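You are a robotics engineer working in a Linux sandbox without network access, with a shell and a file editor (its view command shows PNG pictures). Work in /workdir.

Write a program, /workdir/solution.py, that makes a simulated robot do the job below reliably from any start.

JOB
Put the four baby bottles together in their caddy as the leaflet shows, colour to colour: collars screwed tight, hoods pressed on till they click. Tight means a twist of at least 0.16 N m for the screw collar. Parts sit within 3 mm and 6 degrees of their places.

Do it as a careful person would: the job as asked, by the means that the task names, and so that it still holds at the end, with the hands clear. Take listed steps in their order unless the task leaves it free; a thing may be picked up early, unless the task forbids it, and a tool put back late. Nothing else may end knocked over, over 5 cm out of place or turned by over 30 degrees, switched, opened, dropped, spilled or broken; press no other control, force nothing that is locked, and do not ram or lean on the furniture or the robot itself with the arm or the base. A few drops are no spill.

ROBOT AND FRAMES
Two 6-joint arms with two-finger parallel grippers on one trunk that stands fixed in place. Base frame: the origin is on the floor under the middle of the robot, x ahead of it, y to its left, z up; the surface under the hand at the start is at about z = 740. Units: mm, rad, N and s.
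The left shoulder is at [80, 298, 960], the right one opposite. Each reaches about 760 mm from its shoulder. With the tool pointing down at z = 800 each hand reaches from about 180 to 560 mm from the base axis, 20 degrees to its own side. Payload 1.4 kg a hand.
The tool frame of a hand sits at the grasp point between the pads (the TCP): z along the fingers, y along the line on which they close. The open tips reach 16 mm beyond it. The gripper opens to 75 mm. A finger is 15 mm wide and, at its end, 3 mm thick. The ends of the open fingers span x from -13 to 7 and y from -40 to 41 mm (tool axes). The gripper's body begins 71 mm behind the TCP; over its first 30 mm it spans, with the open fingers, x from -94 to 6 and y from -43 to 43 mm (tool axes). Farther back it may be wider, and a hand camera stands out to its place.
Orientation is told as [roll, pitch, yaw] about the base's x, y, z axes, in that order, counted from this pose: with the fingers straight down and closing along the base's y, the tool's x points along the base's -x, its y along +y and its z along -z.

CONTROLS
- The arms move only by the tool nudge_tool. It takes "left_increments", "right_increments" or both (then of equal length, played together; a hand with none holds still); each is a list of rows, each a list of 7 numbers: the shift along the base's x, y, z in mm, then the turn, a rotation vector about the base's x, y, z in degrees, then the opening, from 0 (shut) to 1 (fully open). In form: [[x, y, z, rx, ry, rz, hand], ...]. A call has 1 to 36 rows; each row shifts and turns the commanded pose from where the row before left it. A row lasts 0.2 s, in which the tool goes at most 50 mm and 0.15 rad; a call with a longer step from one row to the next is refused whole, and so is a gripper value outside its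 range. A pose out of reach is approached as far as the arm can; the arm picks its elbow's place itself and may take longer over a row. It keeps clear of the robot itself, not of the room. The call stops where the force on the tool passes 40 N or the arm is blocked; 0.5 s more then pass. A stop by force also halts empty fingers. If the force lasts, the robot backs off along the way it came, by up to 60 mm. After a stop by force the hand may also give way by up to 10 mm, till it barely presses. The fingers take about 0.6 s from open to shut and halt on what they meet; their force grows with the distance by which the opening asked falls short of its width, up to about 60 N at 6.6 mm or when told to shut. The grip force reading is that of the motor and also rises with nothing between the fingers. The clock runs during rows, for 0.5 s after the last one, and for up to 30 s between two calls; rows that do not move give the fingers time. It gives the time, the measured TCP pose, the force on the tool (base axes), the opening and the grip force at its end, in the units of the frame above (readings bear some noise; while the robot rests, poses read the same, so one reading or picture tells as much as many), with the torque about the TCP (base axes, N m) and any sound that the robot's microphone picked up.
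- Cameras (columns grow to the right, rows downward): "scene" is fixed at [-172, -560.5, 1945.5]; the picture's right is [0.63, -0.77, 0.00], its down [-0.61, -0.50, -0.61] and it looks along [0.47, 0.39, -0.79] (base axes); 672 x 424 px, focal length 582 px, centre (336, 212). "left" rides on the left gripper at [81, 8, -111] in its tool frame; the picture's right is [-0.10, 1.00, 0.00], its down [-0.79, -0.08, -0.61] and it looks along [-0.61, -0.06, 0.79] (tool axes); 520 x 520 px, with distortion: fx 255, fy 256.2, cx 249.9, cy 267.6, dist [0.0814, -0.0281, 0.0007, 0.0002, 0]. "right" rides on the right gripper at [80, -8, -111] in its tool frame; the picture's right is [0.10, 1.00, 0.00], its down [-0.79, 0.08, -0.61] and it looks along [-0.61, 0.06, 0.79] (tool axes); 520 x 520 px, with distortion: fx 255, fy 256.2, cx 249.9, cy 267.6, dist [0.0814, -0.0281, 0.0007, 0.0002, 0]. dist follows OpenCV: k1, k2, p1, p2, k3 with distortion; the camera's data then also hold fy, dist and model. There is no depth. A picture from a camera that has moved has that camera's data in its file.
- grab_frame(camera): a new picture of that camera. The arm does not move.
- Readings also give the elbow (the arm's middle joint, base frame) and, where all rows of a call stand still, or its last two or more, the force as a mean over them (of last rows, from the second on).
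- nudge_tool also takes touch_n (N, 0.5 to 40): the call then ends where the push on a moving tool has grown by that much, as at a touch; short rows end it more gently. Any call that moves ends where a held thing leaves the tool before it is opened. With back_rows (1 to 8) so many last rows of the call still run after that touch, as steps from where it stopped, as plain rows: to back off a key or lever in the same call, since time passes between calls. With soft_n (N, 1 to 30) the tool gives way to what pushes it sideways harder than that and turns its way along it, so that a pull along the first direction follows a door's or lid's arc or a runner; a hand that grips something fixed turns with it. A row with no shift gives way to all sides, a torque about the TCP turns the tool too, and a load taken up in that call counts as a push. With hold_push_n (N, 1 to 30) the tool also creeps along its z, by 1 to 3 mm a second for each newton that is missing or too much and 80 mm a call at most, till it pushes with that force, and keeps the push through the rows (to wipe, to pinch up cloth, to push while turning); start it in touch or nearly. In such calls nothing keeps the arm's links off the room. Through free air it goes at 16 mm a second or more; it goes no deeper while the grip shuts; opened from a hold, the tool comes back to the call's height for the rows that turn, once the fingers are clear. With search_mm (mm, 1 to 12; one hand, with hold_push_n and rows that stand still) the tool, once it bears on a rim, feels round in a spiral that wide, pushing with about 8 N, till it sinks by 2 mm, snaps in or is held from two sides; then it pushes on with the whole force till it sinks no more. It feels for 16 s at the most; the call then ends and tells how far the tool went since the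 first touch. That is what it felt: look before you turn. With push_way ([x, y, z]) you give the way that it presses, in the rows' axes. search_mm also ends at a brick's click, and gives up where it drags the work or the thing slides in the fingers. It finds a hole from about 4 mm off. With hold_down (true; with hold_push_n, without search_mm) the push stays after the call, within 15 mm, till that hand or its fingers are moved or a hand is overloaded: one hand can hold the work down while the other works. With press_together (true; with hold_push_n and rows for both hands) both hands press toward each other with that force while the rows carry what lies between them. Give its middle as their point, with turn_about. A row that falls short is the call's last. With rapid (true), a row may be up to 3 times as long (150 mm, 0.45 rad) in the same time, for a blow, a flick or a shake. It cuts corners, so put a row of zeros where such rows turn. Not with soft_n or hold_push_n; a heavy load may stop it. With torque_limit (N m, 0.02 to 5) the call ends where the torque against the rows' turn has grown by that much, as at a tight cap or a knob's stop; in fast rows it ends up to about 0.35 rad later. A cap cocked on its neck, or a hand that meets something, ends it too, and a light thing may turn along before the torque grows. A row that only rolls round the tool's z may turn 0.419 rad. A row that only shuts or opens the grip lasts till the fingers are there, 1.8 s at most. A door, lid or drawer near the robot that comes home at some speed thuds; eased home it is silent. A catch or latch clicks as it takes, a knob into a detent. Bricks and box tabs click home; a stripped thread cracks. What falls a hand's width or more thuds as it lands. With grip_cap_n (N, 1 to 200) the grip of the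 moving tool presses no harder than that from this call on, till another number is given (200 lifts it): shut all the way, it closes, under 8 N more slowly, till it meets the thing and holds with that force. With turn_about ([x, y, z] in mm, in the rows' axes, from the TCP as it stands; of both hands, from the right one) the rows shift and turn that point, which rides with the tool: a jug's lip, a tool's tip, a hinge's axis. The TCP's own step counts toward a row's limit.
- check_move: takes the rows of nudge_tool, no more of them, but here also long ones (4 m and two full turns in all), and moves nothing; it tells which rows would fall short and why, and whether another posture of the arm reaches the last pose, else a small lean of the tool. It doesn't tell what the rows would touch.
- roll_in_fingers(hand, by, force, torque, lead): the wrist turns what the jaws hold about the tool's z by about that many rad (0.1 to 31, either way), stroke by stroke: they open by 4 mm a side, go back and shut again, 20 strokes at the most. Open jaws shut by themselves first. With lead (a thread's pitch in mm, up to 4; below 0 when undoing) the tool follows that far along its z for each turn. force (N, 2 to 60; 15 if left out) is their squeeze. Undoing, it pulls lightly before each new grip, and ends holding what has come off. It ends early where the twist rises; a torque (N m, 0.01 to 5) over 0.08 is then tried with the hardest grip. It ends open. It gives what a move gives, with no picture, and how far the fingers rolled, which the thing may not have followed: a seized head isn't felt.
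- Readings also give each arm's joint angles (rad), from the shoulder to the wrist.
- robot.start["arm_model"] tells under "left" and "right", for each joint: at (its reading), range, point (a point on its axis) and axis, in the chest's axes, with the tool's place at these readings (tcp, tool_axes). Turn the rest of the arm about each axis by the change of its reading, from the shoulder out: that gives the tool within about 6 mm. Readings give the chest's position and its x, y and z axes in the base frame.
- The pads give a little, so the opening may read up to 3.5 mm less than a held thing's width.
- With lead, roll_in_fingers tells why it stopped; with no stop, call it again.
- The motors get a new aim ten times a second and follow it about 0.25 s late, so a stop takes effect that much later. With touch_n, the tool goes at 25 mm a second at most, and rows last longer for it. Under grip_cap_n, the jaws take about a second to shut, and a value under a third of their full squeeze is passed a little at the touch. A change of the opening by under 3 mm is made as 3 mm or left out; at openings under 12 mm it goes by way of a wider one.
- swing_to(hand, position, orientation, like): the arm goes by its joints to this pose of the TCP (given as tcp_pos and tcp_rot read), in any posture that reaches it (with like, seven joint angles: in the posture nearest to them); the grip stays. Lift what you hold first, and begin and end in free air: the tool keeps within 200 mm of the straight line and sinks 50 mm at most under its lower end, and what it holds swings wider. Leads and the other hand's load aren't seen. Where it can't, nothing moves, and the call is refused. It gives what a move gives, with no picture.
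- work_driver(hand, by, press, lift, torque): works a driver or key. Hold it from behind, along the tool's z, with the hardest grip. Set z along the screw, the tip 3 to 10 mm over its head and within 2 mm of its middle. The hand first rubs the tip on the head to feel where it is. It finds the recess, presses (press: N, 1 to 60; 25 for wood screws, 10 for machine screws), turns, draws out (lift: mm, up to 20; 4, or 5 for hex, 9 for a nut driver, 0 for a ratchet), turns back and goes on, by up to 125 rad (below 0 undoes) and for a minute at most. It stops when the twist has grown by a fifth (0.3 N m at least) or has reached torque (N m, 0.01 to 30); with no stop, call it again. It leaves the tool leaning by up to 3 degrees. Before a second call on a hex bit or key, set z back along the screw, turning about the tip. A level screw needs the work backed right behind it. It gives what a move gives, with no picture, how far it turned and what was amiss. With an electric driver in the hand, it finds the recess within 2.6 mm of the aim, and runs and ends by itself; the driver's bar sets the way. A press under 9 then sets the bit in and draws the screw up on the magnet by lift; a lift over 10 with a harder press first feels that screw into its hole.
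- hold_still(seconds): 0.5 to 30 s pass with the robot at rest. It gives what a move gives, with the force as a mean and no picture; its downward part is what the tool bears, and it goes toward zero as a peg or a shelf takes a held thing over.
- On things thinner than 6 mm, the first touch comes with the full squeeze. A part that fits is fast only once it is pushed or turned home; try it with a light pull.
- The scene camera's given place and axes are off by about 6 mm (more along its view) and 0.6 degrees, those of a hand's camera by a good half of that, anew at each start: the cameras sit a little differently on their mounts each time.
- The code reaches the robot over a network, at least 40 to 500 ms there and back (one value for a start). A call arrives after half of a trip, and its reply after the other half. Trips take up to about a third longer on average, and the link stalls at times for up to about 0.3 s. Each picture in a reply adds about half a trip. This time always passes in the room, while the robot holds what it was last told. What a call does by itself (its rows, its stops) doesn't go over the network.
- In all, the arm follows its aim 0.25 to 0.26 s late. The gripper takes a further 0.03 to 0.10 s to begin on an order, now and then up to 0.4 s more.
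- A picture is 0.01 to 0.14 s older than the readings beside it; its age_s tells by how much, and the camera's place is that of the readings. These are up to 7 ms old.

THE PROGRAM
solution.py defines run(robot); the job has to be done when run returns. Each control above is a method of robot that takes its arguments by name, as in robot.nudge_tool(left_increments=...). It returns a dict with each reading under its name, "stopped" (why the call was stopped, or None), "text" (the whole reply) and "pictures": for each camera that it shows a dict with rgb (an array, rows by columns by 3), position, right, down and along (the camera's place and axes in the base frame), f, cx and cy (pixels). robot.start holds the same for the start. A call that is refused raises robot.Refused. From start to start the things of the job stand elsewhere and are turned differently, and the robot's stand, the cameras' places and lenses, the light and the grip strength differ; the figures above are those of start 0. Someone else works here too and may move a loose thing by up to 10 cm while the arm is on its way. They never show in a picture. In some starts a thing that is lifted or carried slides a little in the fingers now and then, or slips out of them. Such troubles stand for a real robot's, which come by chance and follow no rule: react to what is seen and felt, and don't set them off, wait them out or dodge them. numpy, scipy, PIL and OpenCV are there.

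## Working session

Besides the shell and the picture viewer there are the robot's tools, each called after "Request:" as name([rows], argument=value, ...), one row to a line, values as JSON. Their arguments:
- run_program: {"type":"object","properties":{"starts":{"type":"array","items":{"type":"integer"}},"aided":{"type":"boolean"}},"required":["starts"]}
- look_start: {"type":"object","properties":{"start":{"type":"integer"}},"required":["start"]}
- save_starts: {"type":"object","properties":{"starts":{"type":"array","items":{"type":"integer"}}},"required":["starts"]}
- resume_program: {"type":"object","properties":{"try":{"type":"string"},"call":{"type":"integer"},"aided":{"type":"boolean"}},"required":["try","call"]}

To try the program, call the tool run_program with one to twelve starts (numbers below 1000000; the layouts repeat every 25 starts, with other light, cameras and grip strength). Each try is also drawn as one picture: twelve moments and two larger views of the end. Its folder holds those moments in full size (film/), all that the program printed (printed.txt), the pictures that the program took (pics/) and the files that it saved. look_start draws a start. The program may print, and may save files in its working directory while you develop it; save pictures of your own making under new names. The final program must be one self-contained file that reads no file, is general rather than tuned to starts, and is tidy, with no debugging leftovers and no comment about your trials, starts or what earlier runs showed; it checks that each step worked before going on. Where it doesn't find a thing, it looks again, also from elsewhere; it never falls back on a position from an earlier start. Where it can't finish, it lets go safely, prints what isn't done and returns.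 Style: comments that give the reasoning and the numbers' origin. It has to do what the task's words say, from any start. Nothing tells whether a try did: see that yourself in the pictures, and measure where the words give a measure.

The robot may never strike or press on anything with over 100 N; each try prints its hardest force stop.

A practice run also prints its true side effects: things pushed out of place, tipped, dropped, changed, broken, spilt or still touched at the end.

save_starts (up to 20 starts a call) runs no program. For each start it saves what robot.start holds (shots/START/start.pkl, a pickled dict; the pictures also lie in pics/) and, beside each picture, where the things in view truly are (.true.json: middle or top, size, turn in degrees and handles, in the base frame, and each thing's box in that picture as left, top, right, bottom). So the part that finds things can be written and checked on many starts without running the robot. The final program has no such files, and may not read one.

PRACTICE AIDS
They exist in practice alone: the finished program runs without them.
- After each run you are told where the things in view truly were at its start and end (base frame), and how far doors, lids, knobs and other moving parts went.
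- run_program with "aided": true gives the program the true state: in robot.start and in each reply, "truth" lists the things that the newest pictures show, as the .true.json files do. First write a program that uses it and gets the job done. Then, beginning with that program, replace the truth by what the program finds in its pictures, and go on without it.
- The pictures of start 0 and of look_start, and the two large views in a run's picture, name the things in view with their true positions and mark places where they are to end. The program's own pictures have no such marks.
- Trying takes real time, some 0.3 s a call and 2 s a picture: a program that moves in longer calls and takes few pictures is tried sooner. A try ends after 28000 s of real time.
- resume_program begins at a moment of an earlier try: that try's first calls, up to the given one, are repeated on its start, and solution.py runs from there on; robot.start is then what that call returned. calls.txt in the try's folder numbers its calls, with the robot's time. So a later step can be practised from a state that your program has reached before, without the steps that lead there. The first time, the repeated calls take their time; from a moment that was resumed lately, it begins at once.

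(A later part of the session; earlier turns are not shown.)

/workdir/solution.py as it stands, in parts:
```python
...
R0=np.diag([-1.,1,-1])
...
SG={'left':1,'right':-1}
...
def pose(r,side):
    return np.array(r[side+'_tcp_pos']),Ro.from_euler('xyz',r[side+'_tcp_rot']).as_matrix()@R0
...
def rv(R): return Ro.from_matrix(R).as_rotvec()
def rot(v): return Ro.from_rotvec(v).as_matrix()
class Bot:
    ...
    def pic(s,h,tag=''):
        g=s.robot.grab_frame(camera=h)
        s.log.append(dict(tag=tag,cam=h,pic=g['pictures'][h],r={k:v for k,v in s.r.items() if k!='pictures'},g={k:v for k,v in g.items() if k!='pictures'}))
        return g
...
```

View /workdir/tmp/a.png

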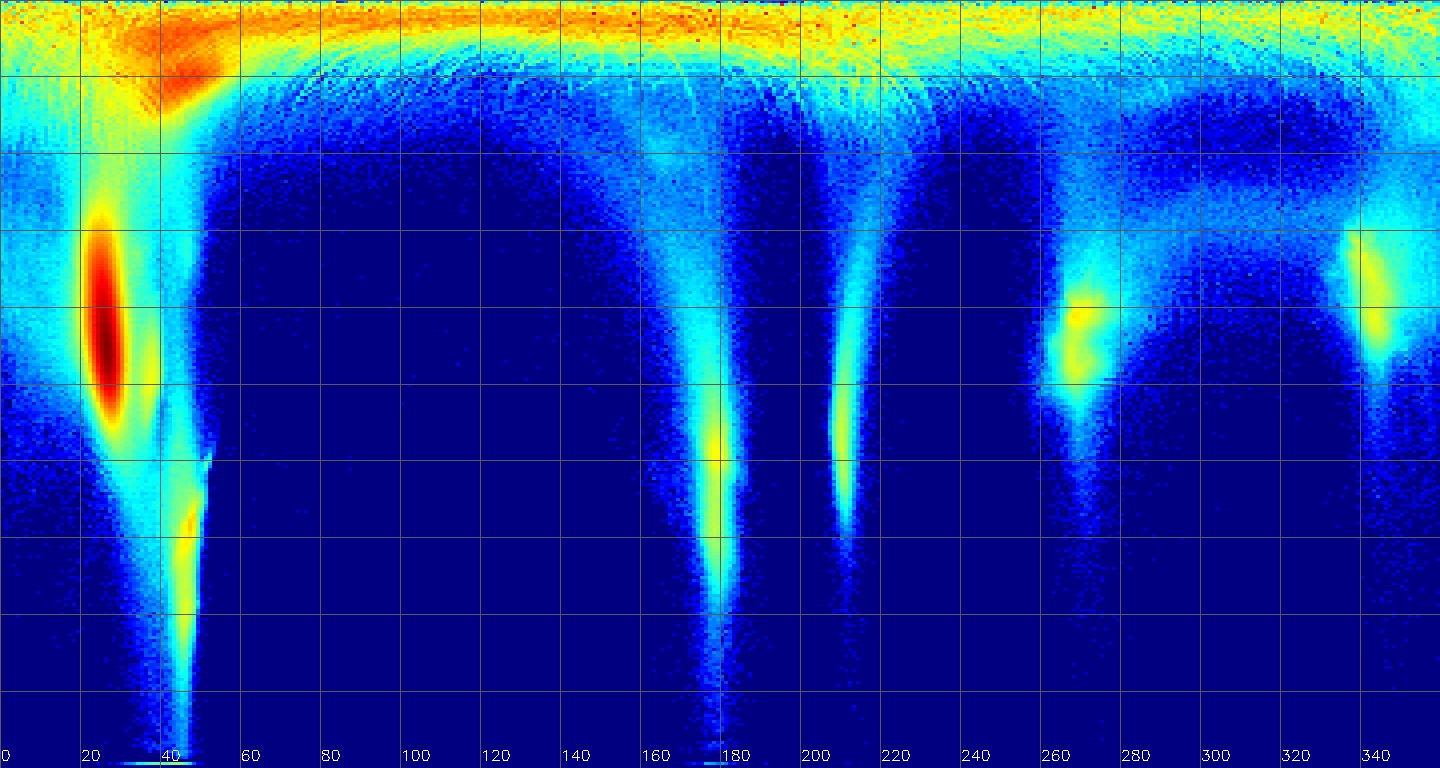

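```bash
cd /workdir; cat > vis.py <<'E'
import cv2
from kin import *
COL=['teal','pink','yellow','purple']
BANDS={'teal':(160,194,.35,1,.10),'pink':(325,357,.22,.7,.2),'yellow':(41,60,.56,1,.15),'purple':(250,295,.25,1,.12),'blue':(200,226,.33,1,.15),'tan':(32.5,42,.33,.62,.3)}
PROF={
 'cup':[(0,3),(32,3),(32,32),(0,32)],
 'bottle':[(0,0),(25,0),(27,2),(27,50),(0,50)],
 'hood':[(0,0),(27.5,0),(27.2,10),(25.8,22),(23,35),(18,48),(0,48)],
 'collar':[(0,0),(27.5,0),(27.5,11),(24.5,12),(24,18),(0,18)],
 'teat':[(0,0),(20.3,0),(20.3,2.5),(16,3),(16,10),(14.5,16),(11,22),(6,26),(5.3,30),(5.8,34),(4.5,38),(2,39.8),(0,40)],
 'vent':[(0,0),(3.5,0),(5,3),(5,68),(16,68.2),(17.5,76),(20.3,76.2),(20.3,78),(12,78.2),(12,88),(0,88)]}
PROF={k:np.array(v,float) for k,v in PROF.items()}
import os,pickle
if os.path.exists('/workdir/prof.pkl'): PROF=pickle.load(open('/workdir/prof.pkl','rb'))
class View:
    def __init__(s,pic):
        im=pic['rgb'].astype(np.float32)
        g=im[425:515,170:340].reshape(-1,3).mean(0)
        s.im=im*(g.mean()/g)
        hsv=cv2.cvtColor(cv2.GaussianBlur(s.im,(0,0),.7)/255,cv2.COLOR_RGB2HSV);H,S,V=cv2.split(hsv)
        s.mask={}
        for k,(a,b,c,d,v) in BANDS.items():
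            m=((H>a)&(H<b)&(S>c)&(S<=d)&(V>v)).astype(np.uint8)
            s.mask[k]=cv2.morphologyEx(m,cv2.MORPH_OPEN,np.ones((3,3),np.uint8))
        s.soft={k:cv2.GaussianBlur(m.astype(np.float32),(0,0),.8) for k,m in s.mask.items()}
        s.f=np.array([pic['f'],pic['fy']]);s.c=np.array([pic['cx'],pic['cy']]);s.d=np.array(pic['dist'])
        s.K=np.array([[s.f[0],0,s.c[0]],[0,s.f[1],s.c[1]],[0,0,1]])
        s.C=np.array(pic['position'],float);s.R=Ro.from_matrix(np.array([pic['right'],pic['down'],pic['along']]).T).as_matrix()
        s.C0,s.R0=s.C.copy(),s.R.copy()
    def project(s,X):
        P=(X-s.C)@s.R;z=np.maximum(P[...,2],1e-3);x=P[...,0]/z;y=P[...,1]/z;r=np.minimum(x*x+y*y,2.6)
        k1,k2,p1,p2,_=s.d;g=1+k1*r+k2*r*r
        return np.stack([x*g+2*p1*x*y+p2*(r+2*x*x),y*g+p1*(r+2*y*y)+2*p2*x*y],-1)*s.f+s.c
    def rays(s,px):
        u=cv2.undistortPointsIter(np.asarray(px,float).reshape(-1,1,2),s.K,s.d,None,None,(3,20,1e-6)).reshape(-1,2)
        u=np.c_[u,np.ones(len(u))];return unit(u)@s.R.T
def unit(v): return v/np.linalg.norm(v,axis=-1,keepdims=True)
def sample(im,px):
    px=px.astype(np.float32);return cv2.remap(im,px[...,0],px[...,1],cv2.INTER_LINEAR,borderMode=cv2.BORDER_REPLICATE)
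def hits(prof,c,v):
    "which rays from c along v (object axes) meet the solid"
    r0,z0=prof[:-1].T;r1,z1=prof[1:].T;k=z1-z0>1e-6;r0,z0,r1,z1=r0[k],z0[k],r1[k],z1[k]
    vz=np.where(abs(v[:,2:])<1e-6,1e-6,v[:,2:]);ta=(z0-c[2])/vz;tb=(z1-c[2])/vz
    lo,hi=np.minimum(ta,tb),np.maximum(ta,tb);sl=(r1-r0)/(z1-z0)
    ra=r0+sl*(c[2]-z0);rb=sl*vz
    A=(v[:,:2]**2).sum(1)[:,None]-rb**2;B=(v[:,:2]@c[:2])[:,None]-ra*rb;C=c[:2]@c[:2]-ra**2
    tm=np.clip(-B/np.where(abs(A)<1e-9,1e-9,A),lo,hi)
    return (np.minimum.reduce([A*t*t+2*B*t+C for t in(lo,hi,tm)])<0).any(1)
def outline(prof,c,step):
    "points, outward plane normals, profile parameter, of the silhouette seen from c (object axes)"
    D=np.hypot(c[0],c[1]);pc=np.arctan2(c[1],c[0]);PH=[];U=[];ed=[]
    for i in range(1,len(prof)-1):
        n=max(8,int(2*np.pi*prof[i,0]/step));PH.append(pc+(np.arange(n)+.5)*2*np.pi/n);U.append(np.full(n,float(i)));ed.append(np.zeros(n,bool))
    for i in range(1,len(prof)-2):
        (r,z),(dr,dz)=prof[i],prof[i+1]-prof[i]
        if dz<1e-6: continue
        k=(r*dz+(c[2]-z)*dr)/(D*dz+1e-9)
        if abs(k)<1:
            n=max(1,int(np.hypot(dr,dz)/step));u=i+(np.arange(n)+.5)/n
            for sg in(-1,1):PH.append(np.full(n,pc+sg*np.arccos(k)));U.append(u);ed.append(np.ones(n,bool))
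    PH,U,ed=map(np.concatenate,(PH,U,ed));i=U.astype(int);d=prof[i+1]-prof[i];rzs=prof[i]+(U-i)[:,None]*d
    cs,sn=np.cos(PH),np.sin(PH);X=np.c_[rzs[:,0]*cs,rzs[:,0]*sn,rzs[:,1]]
    T=np.where(ed[:,None],np.c_[d[:,0]*cs,d[:,0]*sn,d[:,1]],np.c_[-sn,cs,0*sn])
    N=unit(np.cross(T,X-c));N*=np.sign(N[:,0]*cs+N[:,1]*sn)[:,None]
    k=~hits(prof,c,X+.12*N-c)
    return X[k],N[k],U[k],PH[k]
def frame(a):
    a=unit(np.array(a,float));x=unit(np.cross([0,1,0] if abs(a[1])<.9 else [1,0,0],a));return np.c_[x,np.cross(a,x),a]
def edges(v,colour,X,N,reach):
    "signed distance (mm along N) from each outline point to the colour's border; nan where none"
    p=v.project(X);n=v.project(X+.2*N)-p;sc=np.linalg.norm(n,axis=1)/.2;n=unit(n)
    t=np.arange(-reach,reach+.1,.5);S=sample(v.soft[colour],p[:,None]+t[None,:,None]*n[:,None])
    cr=(S[:,:-1]>=.5)&(S[:,1:]<.5);cost=np.where(cr,abs(t[:-1]+.25),1e9);j=cost.argmin(1);ok=cr.any(1)
    t0=t[j]+.25
    w=np.arange(-2.5,2.6,.5)
    for it in range(2):
        q=p+t0[:,None]*n;S=sample(v.im,q[:,None]+w[None,:,None]*n[:,None])
        g=-np.diff(S,axis=1);dv=S[:,0]-S[:,-1];con=np.linalg.norm(dv,axis=1)
        g=np.maximum((g*dv[:,None]).sum(2),0)**2
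        t0=t0+np.clip((g*(w[:-1]+.25)).sum(1)/(g.sum(1)+1e-9),-1.5,1.5)
    q=p+t0[:,None]*n
    ok&=(con>14)&(q.min(1)>3)&(q.max(1)<516)&((X-v.C)@v.R[:,2]>20)
    return np.where(ok,t0/sc,np.nan),sc,q,S[:,-1]
E
cat > tmp/cal1.py <<'E'
import sys;sys.path.insert(0,'/workdir')
from vis import *
import json
def objs(truth):
    out=[];cnt={}
    for t in truth:
        n=t['name'];i=cnt[n]=cnt.get(n,-1)+1;c=np.array(t['centre'],float);y=np.radians(t['yaw'])
        if n=='bottle caddy':
            for k in range(4):out.append(dict(kind='cup',col=COL[k],p=np.r_[c[:2]+(k-1.5)*SP*np.array([np.cos(y),np.sin(y)]),740],a=[0,0,1],k=k,dir=np.array([np.cos(y),np.sin(y),0])))
        elif n=='vent tube':
            if t['tilt']!=78: continue
            T=np.radians(78);a=np.array([np.sin(T)*np.sin(y),-np.sin(T)*np.cos(y),np.cos(T)]);out.append(dict(kind='vent',col='blue',p=c-44*a,a=a))
        else:
            k={'baby bottle':'bottle','teat':'teat','screw collar':'collar','bottle hood':'hood'}[n]
            out.append(dict(kind=k,col='tan' if k=='teat' else COL[i],p=np.r_[c[:2],740],a=[0,0,1]))
    return out
SP=80.
def meas(v,o,reach):
    F=frame(o['a']);c=(v.C-o['p'])@F
    pp=v.project(o['p'][None])[0]
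    if pp.min()<-60 or pp.max()>580 or (o['p']-v.C)@v.R[:,2]<30: return None
    X,N,U,PH=outline(PROF[o['kind']],c,max(1.5,np.linalg.norm(c)/255*2.5))
    Xw=X@F.T+o['p'];Nw=N@F.T
    e,sc,q,oc=edges(v,o['col'],Xw,Nw,reach)
    k=np.isfinite(e)&(oc.max(1)-oc.min(1)+0.15*oc.max(1)>14)
    return dict(X=Xw[k],N=Nw[k],e=e[k],sc=sc[k],q=q[k],U=U[k],PH=PH[k],Nl=N[k],all=Xw,o=o)
def coarse(v,O):
    cen=np.array([o['p']+np.array(o['a'])*{'cup':18,'bottle':20,'hood':24,'collar':9,'teat':15,'vent':70}[o['kind']] for o in O])
    B={k:cv2.GaussianBlur(m.astype(np.float32),(0,0),8) for k,m in v.mask.items()}
    from scipy.optimize import minimize
    def cost(w):
        v.R=rot(w)@v.R0;p=v.project(cen);k=(p.min(1)>0)&(p.max(1)<519)
        return -sum(B[o['col']][int(q[1]),int(q[0])] for o,q,kk in zip(O,p,k) if kk)
    g=np.radians(np.arange(-7,7.1,1));best=min(((cost(v.R0@[a,b,c]),(a,b,c)) for a in g for b in g for c in g[1::3]))
    v.R=rot(v.R0@best[1])@v.R0
def fitcam(v,O,sched=(12,12,8,6,4,3,2,2)):
    for reach in sched:
        M=[m for m in(meas(v,o,reach) for o in O) if m]
        X,N,e,sc=(np.concatenate([m[k] for m in M]) for k in('X','N','e','sc'))
        J=-np.c_[N,np.cross(X-v.C,N)]*sc[:,None];r=e*sc;d=np.zeros(6)
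        for it in range(4):
            w=1/(1+((r-J@d)/(reach/4))**2);H=J.T@(J*w[:,None])+np.diag([.01]*3+[10]*3);d=np.linalg.solve(H,J.T@(w*r))
        v.C=v.C+d[:3];v.R=rot(d[3:])@v.R
    v.H=H;return M,np.median(abs(r-J@d)),len(r)
def draw(v,M,f=2):
    im=cv2.resize(np.clip(v.im*1.2,0,255).astype(np.uint8)[:,:,::-1],None,fx=f,fy=f,interpolation=cv2.INTER_CUBIC)
    for m in M:
        for p in v.project(m['all']):cv2.circle(im,tuple(((p+.5)*f).astype(int)),1,(255,255,255),-1)
        for p in m['q']:cv2.circle(im,tuple(((p+.5)*f).astype(int)),1,(0,0,255),-1)
    return im
if __name__=='__main__':
    L=pickle.load(open('runs/004_start0/log.pkl','rb'));ims=[]
    for i,l in enumerate(L):
        v=View(l['pic']);O=objs(l['g']['truth']);coarse(v,O);M,r,n=fitcam(v,O)
        p,R=pose(l['r'],l['cam']);dR=v.R@v.R0.T
        print(i,l['cam'],n,round(r,2),'cam',v.C-v.C0,'rot',np.degrees(rv(dR)),'tcp',v.C+dR@(p-v.C0)-p)
        ims.append(draw(v,M)[:700])
    cv2.imwrite('tmp/a.png',np.vstack([np.hstack([ims[2],ims[9]]),np.hstack([ims[5],ims[15]])]))
E
python3 tmp/cal1.py
```

```text
0 left 352 0.29 cam [-1.461 -0.693  5.071] rot [0.312 1.731 1.483] tcp [-4.674  1.937  2.677]
1 left 193 0.3 cam [-0.887 -6.395  0.925] rot [-2.264  1.553  1.371] tcp [-4.04  -6.625 -4.023]
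2 left 456 0.29 cam [-4.891 -0.893  1.364] rot [-0.751  2.179  1.487] tcp [-7.305  1.274 -3.029]
3 left 514 0.37 cam [-6.092  4.939  1.226] rot [1.377 1.826 1.382] tcp [-6.523  8.802 -3.45 ]
4 right 179 0.27 cam [ 2.302 -1.32  -2.544] rot [ 1.695  0.15  -0.601] tcp [ 1.59  -0.412 -4.325]
5 right 440 0.37 cam [1.761 1.663 0.275] rot [ 0.588  0.87  -0.917] tcp [ 0.866  0.45  -1.45 ]
6 right 521 0.38 cam [ 0.686  2.708 -1.462] rot [-0.685  0.805 -0.903] tcp [ 0.915  0.433 -3.663]
7 left 182 0.28 cam [ -4.984   6.789 -10.896] rot [-0.645  1.967  0.914] tcp [ -5.332   8.349 -14.5  ]
8 left 40 0.37 cam [ 3.578  8.224 -8.461] rot [-0.176  2.575 -0.745] tcp [  2.484   6.516 -14.106]
9 left 353 0.32 cam [-4.367  1.894 -3.344] rot [0.361 1.876 1.06 ] tcp [-5.817  4.403 -7.292]
10 left 86 0.63 cam [-11.783  -5.976  -6.428] rot [ 5.545 -5.203 -0.295] tcp [-7.453 -1.773  0.826]
11 left 294 0.42 cam [-2.253 -2.981  4.225] rot [0.742 1.617 1.451] tcp [-5.225  0.436  1.938]
12 left 301 0.4 cam [-0.33  -3.076  6.948] rot [0.662 2.274 1.417] tcp [-4.578  0.158  3.743]
13 right 382 0.32 cam [ 2.167  2.08  -0.868] rot [ 0.54   0.624 -1.159] tcp [ 1.108  1.508 -1.67 ]
14 right 293 0.27 cam [ 1.86   2.516 -0.792] rot [ 0.541  0.547 -0.999] tcp [ 0.943  2.158 -1.484]
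15 right 432 0.35 cam [ 2.885  1.634 -1.363] rot [-0.748  0.452 -1.226] tcp [ 2.748 -1.357 -2.383]
16 right 303 0.36 cam [ 1.337  1.709 -2.029] rot [-0.985  0.2   -1.153] tcp [ 1.635 -1.668 -2.87 ]
17 right 323 0.33 cam [ 4.127  3.934 -2.255] rot [-1.981  0.639 -1.061] tcp [ 3.697 -1.141 -4.511]
18 right 497 0.38 cam [ 3.064 -1.223 -2.09 ] rot [-1.155  0.694 -1.005] tcp [ 3.209 -4.439 -4.478]
```

View /workdir/tmp/a.png

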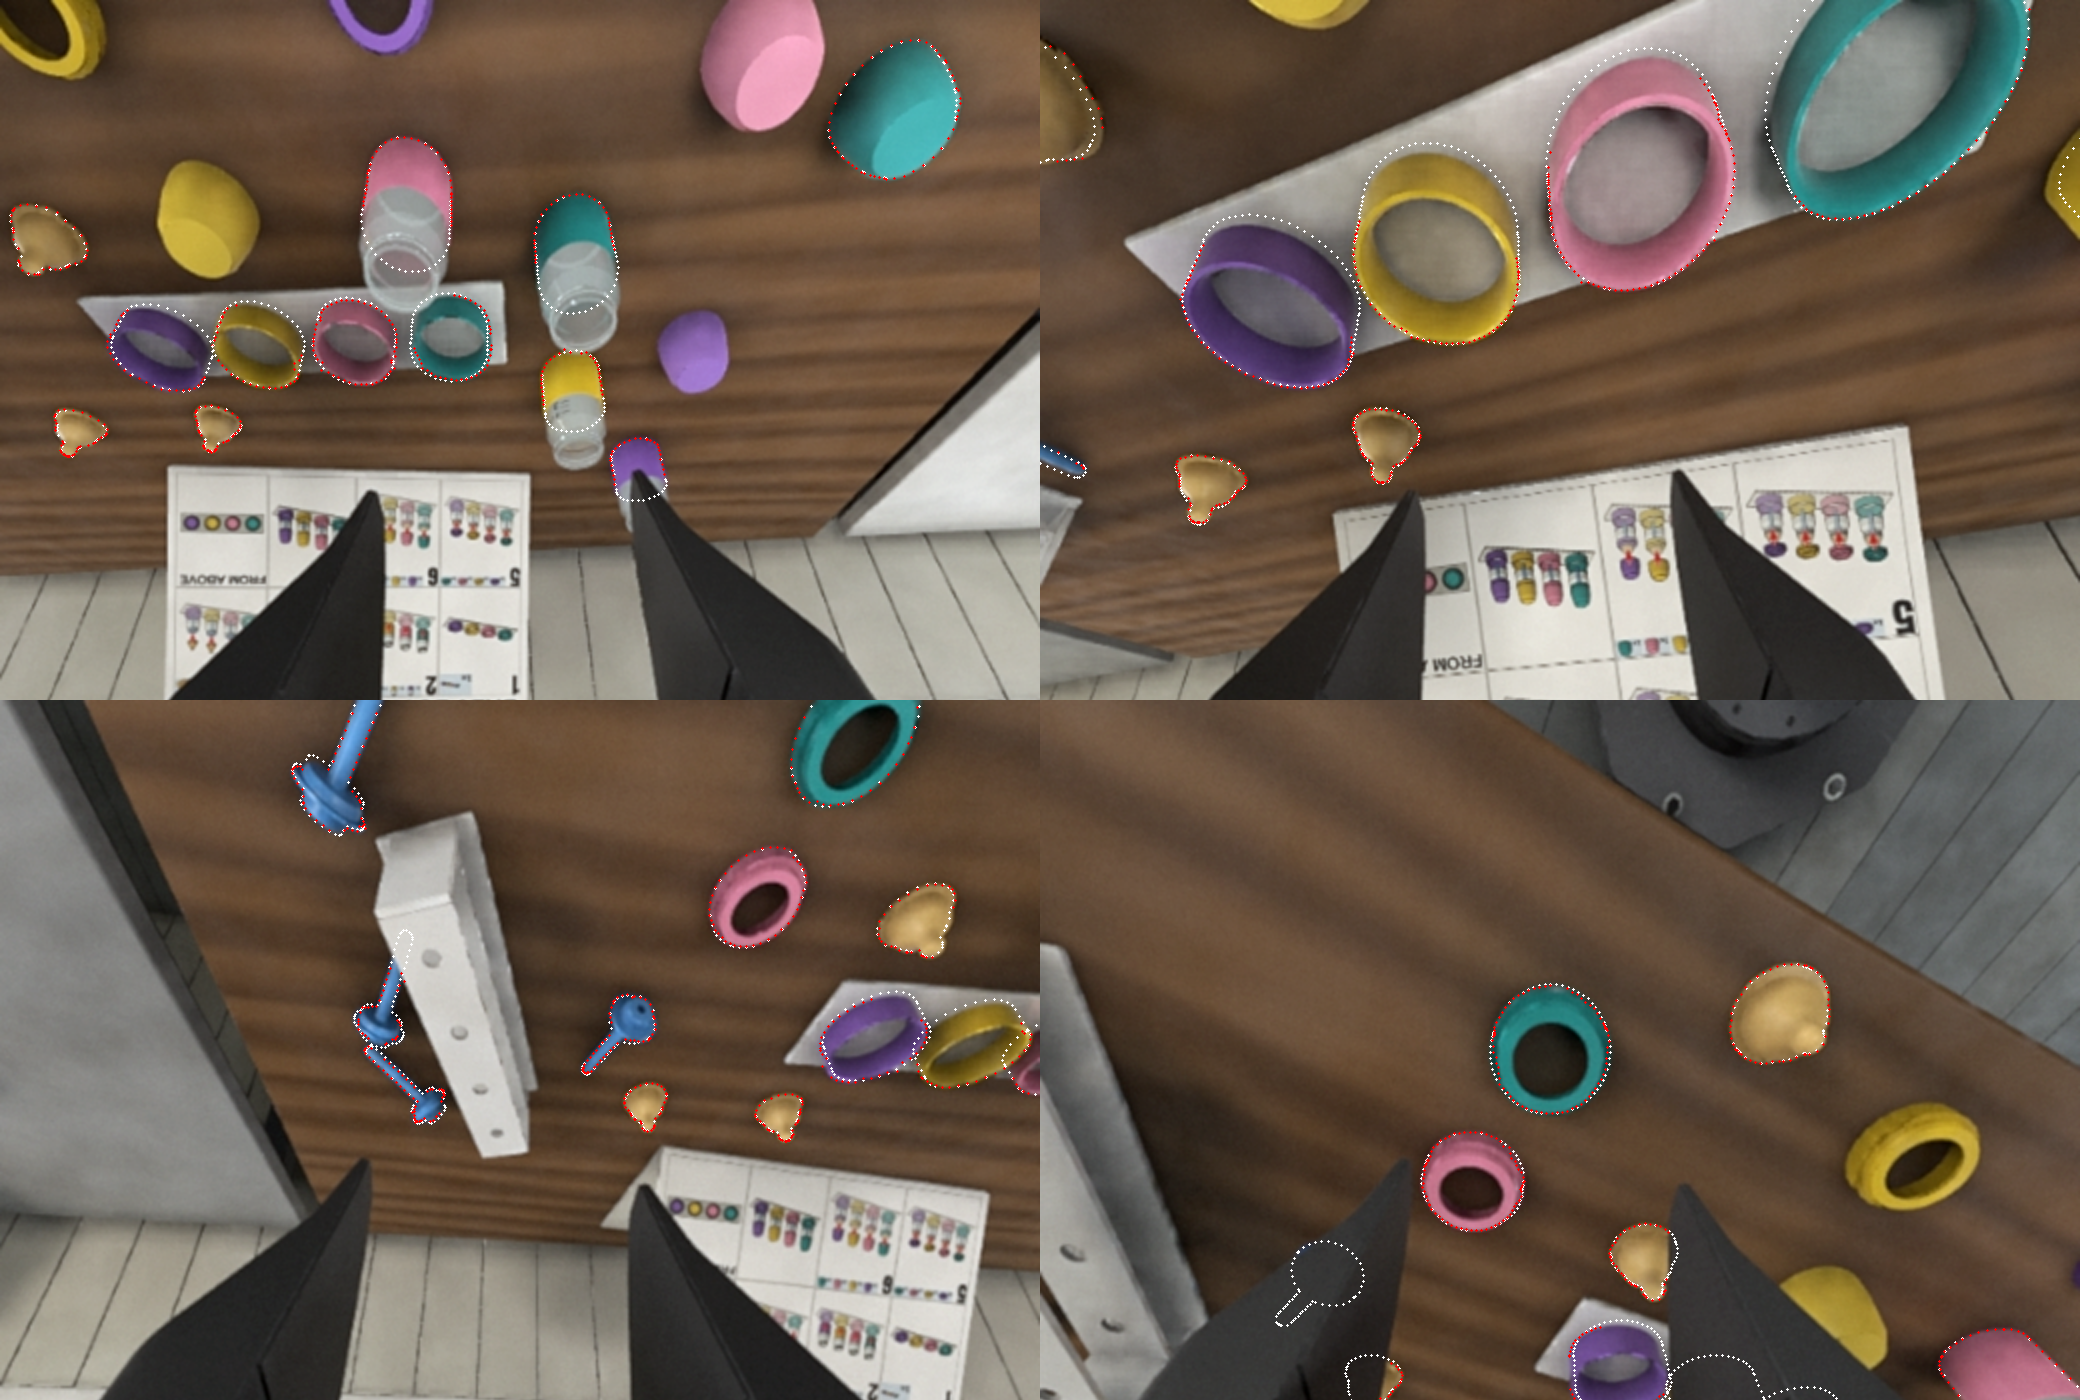

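```bash
cd /workdir; python3 - <<'E'
s=open('vis.py').read()
s=s.replace("""'cup':[(0,3),(32,3),(32,32),(0,32)],""","""'cup':[(0,4),(30,4),(32,32),(0,32)],""")
s=s.replace("import os,pickle\nif os.path.exists('/workdir/prof.pkl'): PROF=pickle.load(open('/workdir/prof.pkl','rb'))","""HOLE={'cup':np.array([(29.,32),(27.5,4)]),'collar':np.array([(17.,18),(17,16)]),'bottle':np.array([(27.,50)])}
import os,pickle
if os.path.exists('/workdir/prof.pkl'): PROF,HOLE=pickle.load(open('/workdir/prof.pkl','rb'))""")
s+='''
def holes(circles,c,step):
    out=[]
    for i,(r,z) in enumerate(circles):
        n=int(2*np.pi*r/step);ph=np.arange(n)*2*np.pi/n;cs,sn=np.cos(ph),np.sin(ph)
        X=np.c_[r*cs,r*sn,z+0*cs];N=unit(np.cross(np.c_[-sn,cs,0*sn],X-c));N*=-np.sign(N[:,0]*cs+N[:,1]*sn)[:,None]
        k=np.full(n,c[2]>z+10)
        if len(circles)==1:k&=cs*c[0]+sn*c[1]>r*1.1
        for j,(r2,z2) in enumerate(circles):
            if j!=i:k&=np.linalg.norm((c+(X-c)*(z2-c[2])/(z-c[2]))[:,:2],axis=1)<r2
        out.append((X[k],N[k],np.full(k.sum(),100.+i),ph[k]))
    return [np.concatenate(a) for a in zip(*out)]
'''
open('vis.py','w').write(s)
s=open('tmp/cal1.py').read()
s=s.replace("""    Xw=X@F.T+o['p']""","""    if o['kind']=='bottle':k=U<len(PROF['bottle'])-2;X,N,U,PH=X[k],N[k],U[k],PH[k]
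    if o['kind'] in HOLE:X,N,U,PH=[np.concatenate(a) for a in zip((X,N,U,PH),holes(HOLE[o['kind']],c,max(1.5,np.linalg.norm(c)/255*2.5)))]
    Xw=X@F.T+o['p']""")
open('tmp/cal1.py','w').write(s)
E
cat > tmp/cal2.py <<'E'
import sys;sys.path.insert(0,'/workdir/tmp')
import cal1
from cal1 import *
L=pickle.load(open('runs/004_start0/log.pkl','rb'))
D=[(l['pic'],l['g']['truth'],l['r'],l['cam']) for i,l in enumerate(L) if i not in(8,)]
for s in range(1,25):
    d=pickle.load(open(f'shots/{s}/start.pkl','rb'));t=json.load(open(f'shots/{s}/pics/000_scene.true.json'))['things']
    for h in SG:D.append((d['pictures'][h],t,d,h))
V=[]
for pic,t,r,h in D:
    v=View(pic);O=objs(t);coarse(v,O);fitcam(v,O);V.append(v)
idx={};n=0
for k in PROF: idx[k]=n;n+=2*len(PROF[k])
for k in HOLE: idx['h'+k]=n;n+=2*len(HOLE[k])
n+=1
def vec(): return np.concatenate([PROF[k].ravel() for k in PROF]+[HOLE[k].ravel() for k in HOLE]+[[cal1.SP]])
x0=vec()
for it,reach in enumerate((6,5,4,3,3,2,2,2)):
    H=np.eye(n)*3;g=3*(x0-vec());rs=[]
    for v,(pic,t,r,h) in zip(V,D):
        M,_,_=fitcam(v,objs(t),(reach,reach))
        M=[m for m in(meas(v,o,reach) for o in objs(t)) if m]
        A=[];
        for m in M:
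            k=m['o']['kind'];J=np.zeros((len(m['e']),n));nr=m['Nl'][:,0]*np.cos(m['PH'])+m['Nl'][:,1]*np.sin(m['PH']);nz=m['Nl'][:,2]
            i=m['U'].astype(int);f=m['U']-i;b=np.where(i>=100,idx.get('h'+k,0)+2*(i-100),idx[k]+2*i);a=np.arange(len(i))
            J[a,b]=nr*(1-f);J[a,b+1]=nz*(1-f);J[a,np.minimum(b+2,n-1)]+=nr*f;J[a,np.minimum(b+3,n-1)]+=nz*f
            if k=='cup':J[:,-1]=(m['o']['k']-1.5)*(m['N']@m['o']['dir'])
            A.append(J)
        X,N,e,sc=(np.concatenate([m[k] for m in M]) for k in('X','N','e','sc'))
        A=np.vstack(A)*sc[:,None];J=-np.c_[N,np.cross(X-v.C,N)]*sc[:,None];r=e*sc;w=1/(1+(r/(reach/4))**2);rs.append(r)
        Hc=np.linalg.inv(J.T@(J*w[:,None])+np.eye(6)*.01);B=A.T@(J*w[:,None])
        H+=A.T@(A*w[:,None])-B@Hc@B.T;g+=A.T@(w*r)-B@Hc@(J.T@(w*r))
    for k in PROF:
        j=idx[k]
        if k!='cup':H[j+3,j+3]+=1e6
    d=np.linalg.solve(H,g)
    for k in PROF:
        P=PROF[k];P+=d[idx[k]:idx[k]+P.size].reshape(-1,2);P[0]=0,P[1,1];P[-1]=0,P[-2,1];P[:,1]=np.maximum.accumulate(P[:,1])
    for k in HOLE: HOLE[k]+=d[idx['h'+k]:idx['h'+k]+HOLE[k].size].reshape(-1,2)
    cal1.SP+=d[-1];print(it,np.median(abs(np.concatenate(rs))),cal1.SP)
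for k in PROF:print(k,PROF[k].round(1).tolist())
for k in HOLE:print(k,HOLE[k].round(1).tolist())
pickle.dump((PROF,HOLE),open('prof.pkl','wb'))
ims=[]
for i,(v,(pic,t,r,h)) in enumerate(zip(V,D)):
    M,res,nn=fitcam(v,objs(t),(2,2));p,R=pose(r,h);dR=v.R@v.R0.T
    print(i,h[0],nn,round(res,2),'cam',(v.C-v.C0).round(1),'rot',np.degrees(rv(dR)).round(1),'tcp',(v.C+dR@(p-v.C0)-p).round(1))
    ims.append(draw(v,M)[:600])
cv2.imwrite('tmp/a.png',np.vstack([np.hstack([ims[9],ims[11]]),np.hstack([ims[13],ims[15]])]))
E
time python3 tmp/cal2.py
```

```text
0 0.4907870502806738 81.67418166443836
1 0.2716855636982434 81.94132496934493
2 0.24381307731476837 81.98798525891604
3 0.23486866236209242 81.99267980745388
4 0.23093196967916307 81.99388753697477
5 0.22397988248111883 81.99558023081386
6 0.22245223456505753 81.99680477754592
7 0.22212317504290546 81.99774691520139
cup [[0.0, 6.8], [31.9, 6.8], [32.4, 31.7], [0.0, 31.7]]
bottle [[0.0, 0.0], [24.4, 0.0], [27.1, 2.8], [27.3, 50.0], [0.0, 50.0]]
hood [[0.0, -0.0], [27.4, -0.0], [27.5, 10.2], [26.2, 22.0], [24.0, 35.7], [18.8, 47.4], [0.0, 47.4]]
collar [[0.0, -0.0], [27.4, -0.0], [27.3, 9.5], [24.6, 12.0], [24.0, 17.3], [0.0, 17.3]]
teat [[0.0, 0.0], [20.1, 0.0], [20.7, 1.5], [16.0, 3.0], [16.9, 10.1], [14.8, 17.2], [10.6, 21.6], [6.6, 26.0], [5.9, 30.1], [6.4, 34.5], [4.7, 38.3], [1.9, 39.5], [0.0, 39.5]]
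vent [[0.0, 0.0], [2.5, 0.0], [4.6, 3.6], [4.8, 68.5], [15.0, 70.3], [17.6, 76.0], [20.3, 76.1], [20.5, 78.3], [12.8, 78.3], [11.2, 87.5], [0.0, 87.5]]
cup [[29.3, 29.9], [28.8, 6.9]]
collar [[17.2, 17.8], [17.2, 16.5]]
bottle [[25.7, 52.6]]
0 l 456 0.19 cam [-1.4 -0.5  5.6] rot [0.3 1.7 1.5] tcp [-4.7  2.1  3.2]
1 l 280 0.2 cam [-0.7 -5.5  1.7] rot [-2.4  1.6  1.3] tcp [-3.9 -6.  -3.4]
2 l 616 0.25 cam [-5.  -0.8  1.9] rot [-0.7  2.2  1.5] tcp [-7.4  1.3 -2.4]
3 l 688 0.21 cam [-6.1  4.4  1.9] rot [1.5 1.8 1.4] tcp [-6.5  8.3 -2.9]
4 r 191 0.22 cam [ 0.5 -0.2 -4. ] rot [ 1.5 -0.1 -0.6] tcp [ 0.2  0.6 -5.1]
5 r 537 0.26 cam [ 0.5  2.7 -0.6] rot [ 0.5  0.7 -0.9] tcp [-0.1  1.2 -2. ]
6 r 661 0.24 cam [ 1.2  1.6 -1.9] rot [-0.5  0.8 -0.9] tcp [ 1.3 -0.4 -3.9]
7 l 213 0.23 cam [-7.8  1.8  0.3] rot [0.4 2.5 1.6] tcp [-8.   5.4 -5.4]
8 l 642 0.31 cam [-5.8  0.9  1.1] rot [0.7 2.2 1.3] tcp [-7.4  4.3 -3.7]
9 l 676 0.3 cam [-5.5  3.6 -0.2] rot [0.6 2.1 1.2] tcp [-6.7  6.7 -4.9]
10 l 511 0.24 cam [-0.7 -2.7  7.2] rot [0.7 2.1 1.4] tcp [-4.6  0.6  4.3]
11 l 504 0.2 cam [-1.5 -3.1  7.8] rot [0.7 2.1 1.3] tcp [-5.4  0.1  4.8]
12 r 419 0.25 cam [ 2.2  2.  -1.3] rot [ 0.5  0.5 -1.1] tcp [ 1.3  1.5 -2. ]
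13 r 284 0.29 cam [ 1.7  2.2 -2.6] rot [ 0.5  0.2 -0.9] tcp [ 1.4  1.9 -2.8]
14 r 561 0.3 cam [ 3.   0.9 -2.1] rot [-0.5  0.5 -1.2] tcp [ 2.8 -1.6 -3.1]
15 r 411 0.27 cam [ 2.8  0.4 -1.8] rot [-0.7  0.6 -1.1] tcp [ 2.2 -2.3 -3. ]
16 r 404 0.3 cam [ 3.5  0.8 -3.2] rot [-1.1  0.4 -1. ] tcp [ 3.5 -2.5 -4.5]
17 r 599 0.24 cam [ 3.5 -1.4 -2.2] rot [-1.   0.8 -1. ] tcp [ 3.5 -4.4 -4.6]
18 l 532 0.18 cam [-3.2 -0.8  2.1] rot [0.4 0.9 1.6] tcp [-4.6  2.3  0.9]
19 r 499 0.21 cam [10.5  6.3 -0.7] rot [ 2.6  3.8 -2.8] tcp [ 3.3  7.7 -5.4]
20 l 572 0.21 cam [-3.5 -3.2 -4.3] rot [-0.6 -1.7  2.1] tcp [ 0.  -1.4 -1.8]
21 r 592 0.24 cam [ 1.3  2.5 -5.3] rot [ 0.1 -2.2 -1.8] tcp [ 5.7 -0.  -2.1]
22 l 564 0.24 cam [-0.7 -0.6 -1.7] rot [ 0.3 -0.7  0.8] tcp [ 0.8  1.2 -0.7]
23 r 682 0.21 cam [ 5.  -6.9 -0.2] rot [-0.9  2.1  2.8] tcp [ 0.5 -4.8 -3.1]
24 l 670 0.19 cam [ 6.9 -4.4 -5.1] rot [2.6 0.7 4.2] tcp [ 5.9  6.5 -6.3]
25 r 279 0.21 cam [ 1.6 -5.4  0.1] rot [-1.1  0.8  3.2] tcp [-0.2 -3.3 -1.1]
26 l 522 0.25 cam [ 0.7 -5.1  3.4] rot [ 0.6 -0.2  3.5] tcp [1.4 1.  3.6]
27 r 273 0.25 cam [10.   3.2 10.3] rot [0.  4.  0.7] tcp [1.9 4.2 5.1]
28 l 498 0.21 cam [ 4.5 -5.5 -4.4] rot [ 2.4 -1.9  2.9] tcp [ 8.2  3.3 -1.9]
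29 r 748 0.31 cam [-0.3  1.3  7.2] rot [ 0.6  2.3 -3.4] tcp [-4.5 -2.   4.1]
30 l 548 0.15 cam [-2.5  9.1 -0.8] rot [-1.6 -0.4 -2.9] tcp [-2.2  2.   0.2]
31 r 631 0.23 cam [-3.8  8.4 -1.6] rot [ 1.  -1.6 -1.1] tcp [-0.5  8.9  0.9]
32 l 483 0.22 cam [-10.   -2.3   3.7] rot [ 0.  -2.2  0.8] tcp [-5.8 -1.2  6.8]
33 r 761 0.22 cam [ 2.  -6.1 -1.6] rot [-3.   0.9  3.9] tcp [-0.3 -6.7 -3.3]
34 l 645 0.28 cam [ 0.4  3.5 -1.5] rot [ 2.   1.7 -0.4] tcp [-2.9  7.  -4. ]
35 r 330 0.26 cam [-9.3  1.5  1.4] rot [-1.3 -1.9 -1.7] tcp [-5.5 -3.4  4.1]
36 l 232 0.13 cam [3.4 7.7 0. ] rot [ 0.2 -0.5 -5. ] tcp [3.5 1.  0.7]
37 r 465 0.16 cam [ -0.   -3.2 -10.3] rot [ 1.3 -3.4 -0.2] tcp [ 6.4 -1.  -5.1]
38 l 782 0.22 cam [ 0.9  3.8 -1.9] rot [-0.9 -0.6  0.5] tcp [ 2.1  2.6 -0.9]
39 r 233 0.28 cam [8.  2.6 2.4] rot [ 2.1  1.7 -1. ] tcp [4.7 5.4 0.4]
40 l 568 0.23 cam [ -8.5 -10.8  -6.1] rot [ 0.  -2.5  3.6] tcp [-3.4 -5.5 -2.6]
41 r 563 0.23 cam [-3.6 -4.7  0.3] rot [ 0.8 -0.4  0.1] tcp [-2.7 -2.9  1.1]
42 l 552 0.21 cam [-13.3   2.3  -2.6] rot [-0.6 -3.6 -1. ] tcp [-6.5 -0.3  2.7]
43 r 376 0.19 cam [ 3.6  2.4 -2.4] rot [ 0.6  0.2 -1.2] tcp [ 3.4  1.9 -2.6]
44 l 493 0.2 cam [-9.7 -7.2 -7.1] rot [ 1.3 -5.9 -1.9] tcp [ 1.1 -7.7  1.6]
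45 r 329 0.17 cam [11.9 13.4 13.9] rot [ 1.7  4.6 -0.8] tcp [ 2.9 15.7  8. ]
46 l 496 0.19 cam [ 1.6 -0.3  5.1] rot [-0.7  2.6  3.9] tcp [-3.1  3.7  1.6]
47 r 374 0.19 cam [-0.3 -9.7 -3.5] rot [-0.7 -0.6  5.5] tcp [-0.1 -3.3 -2.8]
48 l 590 0.2 cam [ 2.5  5.7 -4.4] rot [-2.2  0.2  0.6] tcp [ 2.1  2.3 -4.4]
49 r 382 0.25 cam [ 1.7 -5.3 -5.5] rot [ 0.9 -1.6  2.9] tcp [ 4.3  0.5 -3. ]
50 l 519 0.28 cam [-9.8 -2.6  4. ] rot [-2.  -2.   3.4] tcp [-5.6 -1.6  7.1]
51 r 614 0.22 cam [ 5.8 -2.5 -2.6] rot [-1.5  0.2  2.5] tcp [ 5.  -1.9 -3. ]
52 l 680 0.19 cam [-0.3 -7.7 -2.8] rot [-0.5 -3.1  3. ] tcp [ 5.8 -4.2  1.8]
53 r 672 0.24 cam [ 0.8  7.3 -3.6] rot [-1.4 -1.6 -2.8] tcp [ 4.3  0.5 -1.4]
54 l 484 0.19 cam [ 3.3 -3.8 -5.2] rot [0.8 0.2 1.1] tcp [ 3.1 -0.7 -5.5]
55 r 640 0.22 cam [ 3.6 -2.4 -1.4] rot [-1.3  1.8  0.6] tcp [ 0.  -4.1 -4. ]
56 l 464 0.23 cam [ 5.8 -0.1 -2. ] rot [ 1.4  0.3 -2.2] tcp [ 4.8 -0.6 -2.7]
57 r 476 0.28 cam [ -8.3 -11.1 -10. ] rot [-1.  -5.3  2.2] tcp [ 1.4 -9.7 -2.2]
58 l 515 0.25 cam [-0.  -0.5  3. ] rot [1.4 0.7 0.2] tcp [-1.4  2.4  1.8]
59 r 323 0.23 cam [ 4.2  2.1 -3.5] rot [ 0.4  1.8 -1.8] tcp [ 0.8  0.3 -6. ]
60 l 348 0.17 cam [ 2.6 -2.9 -3.2] rot [1.1 0.5 3.8] tcp [ 1.9  4.4 -4. ]
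61 r 360 0.22 cam [ 1.   1.1 -3.6] rot [ 2.9 -1.  -0.4] tcp [ 3.   6.1 -1.7]
62 l 563 0.19 cam [ 0.6 -4.1  2. ] rot [ 0.9 -0.6  2.3] tcp [1.9 0.9 2.7]
63 r 480 0.24 cam [2.4 7.6 2.1] rot [ 1.9  1.  -4.4] tcp [0.7 5.1 0.8]
64 l 549 0.15 cam [-6.7 -5.4 -4.4] rot [-0.6 -3.1  2.2] tcp [-0.6 -3.4  0.1]
65 r 316 0.18 cam [7.4 1.7 4.3] rot [0.6 2.6 0.4] tcp [2.3 3.3 1. ]
real	0m41.363s
user	1m2.860s
sys	0m1.541s
```

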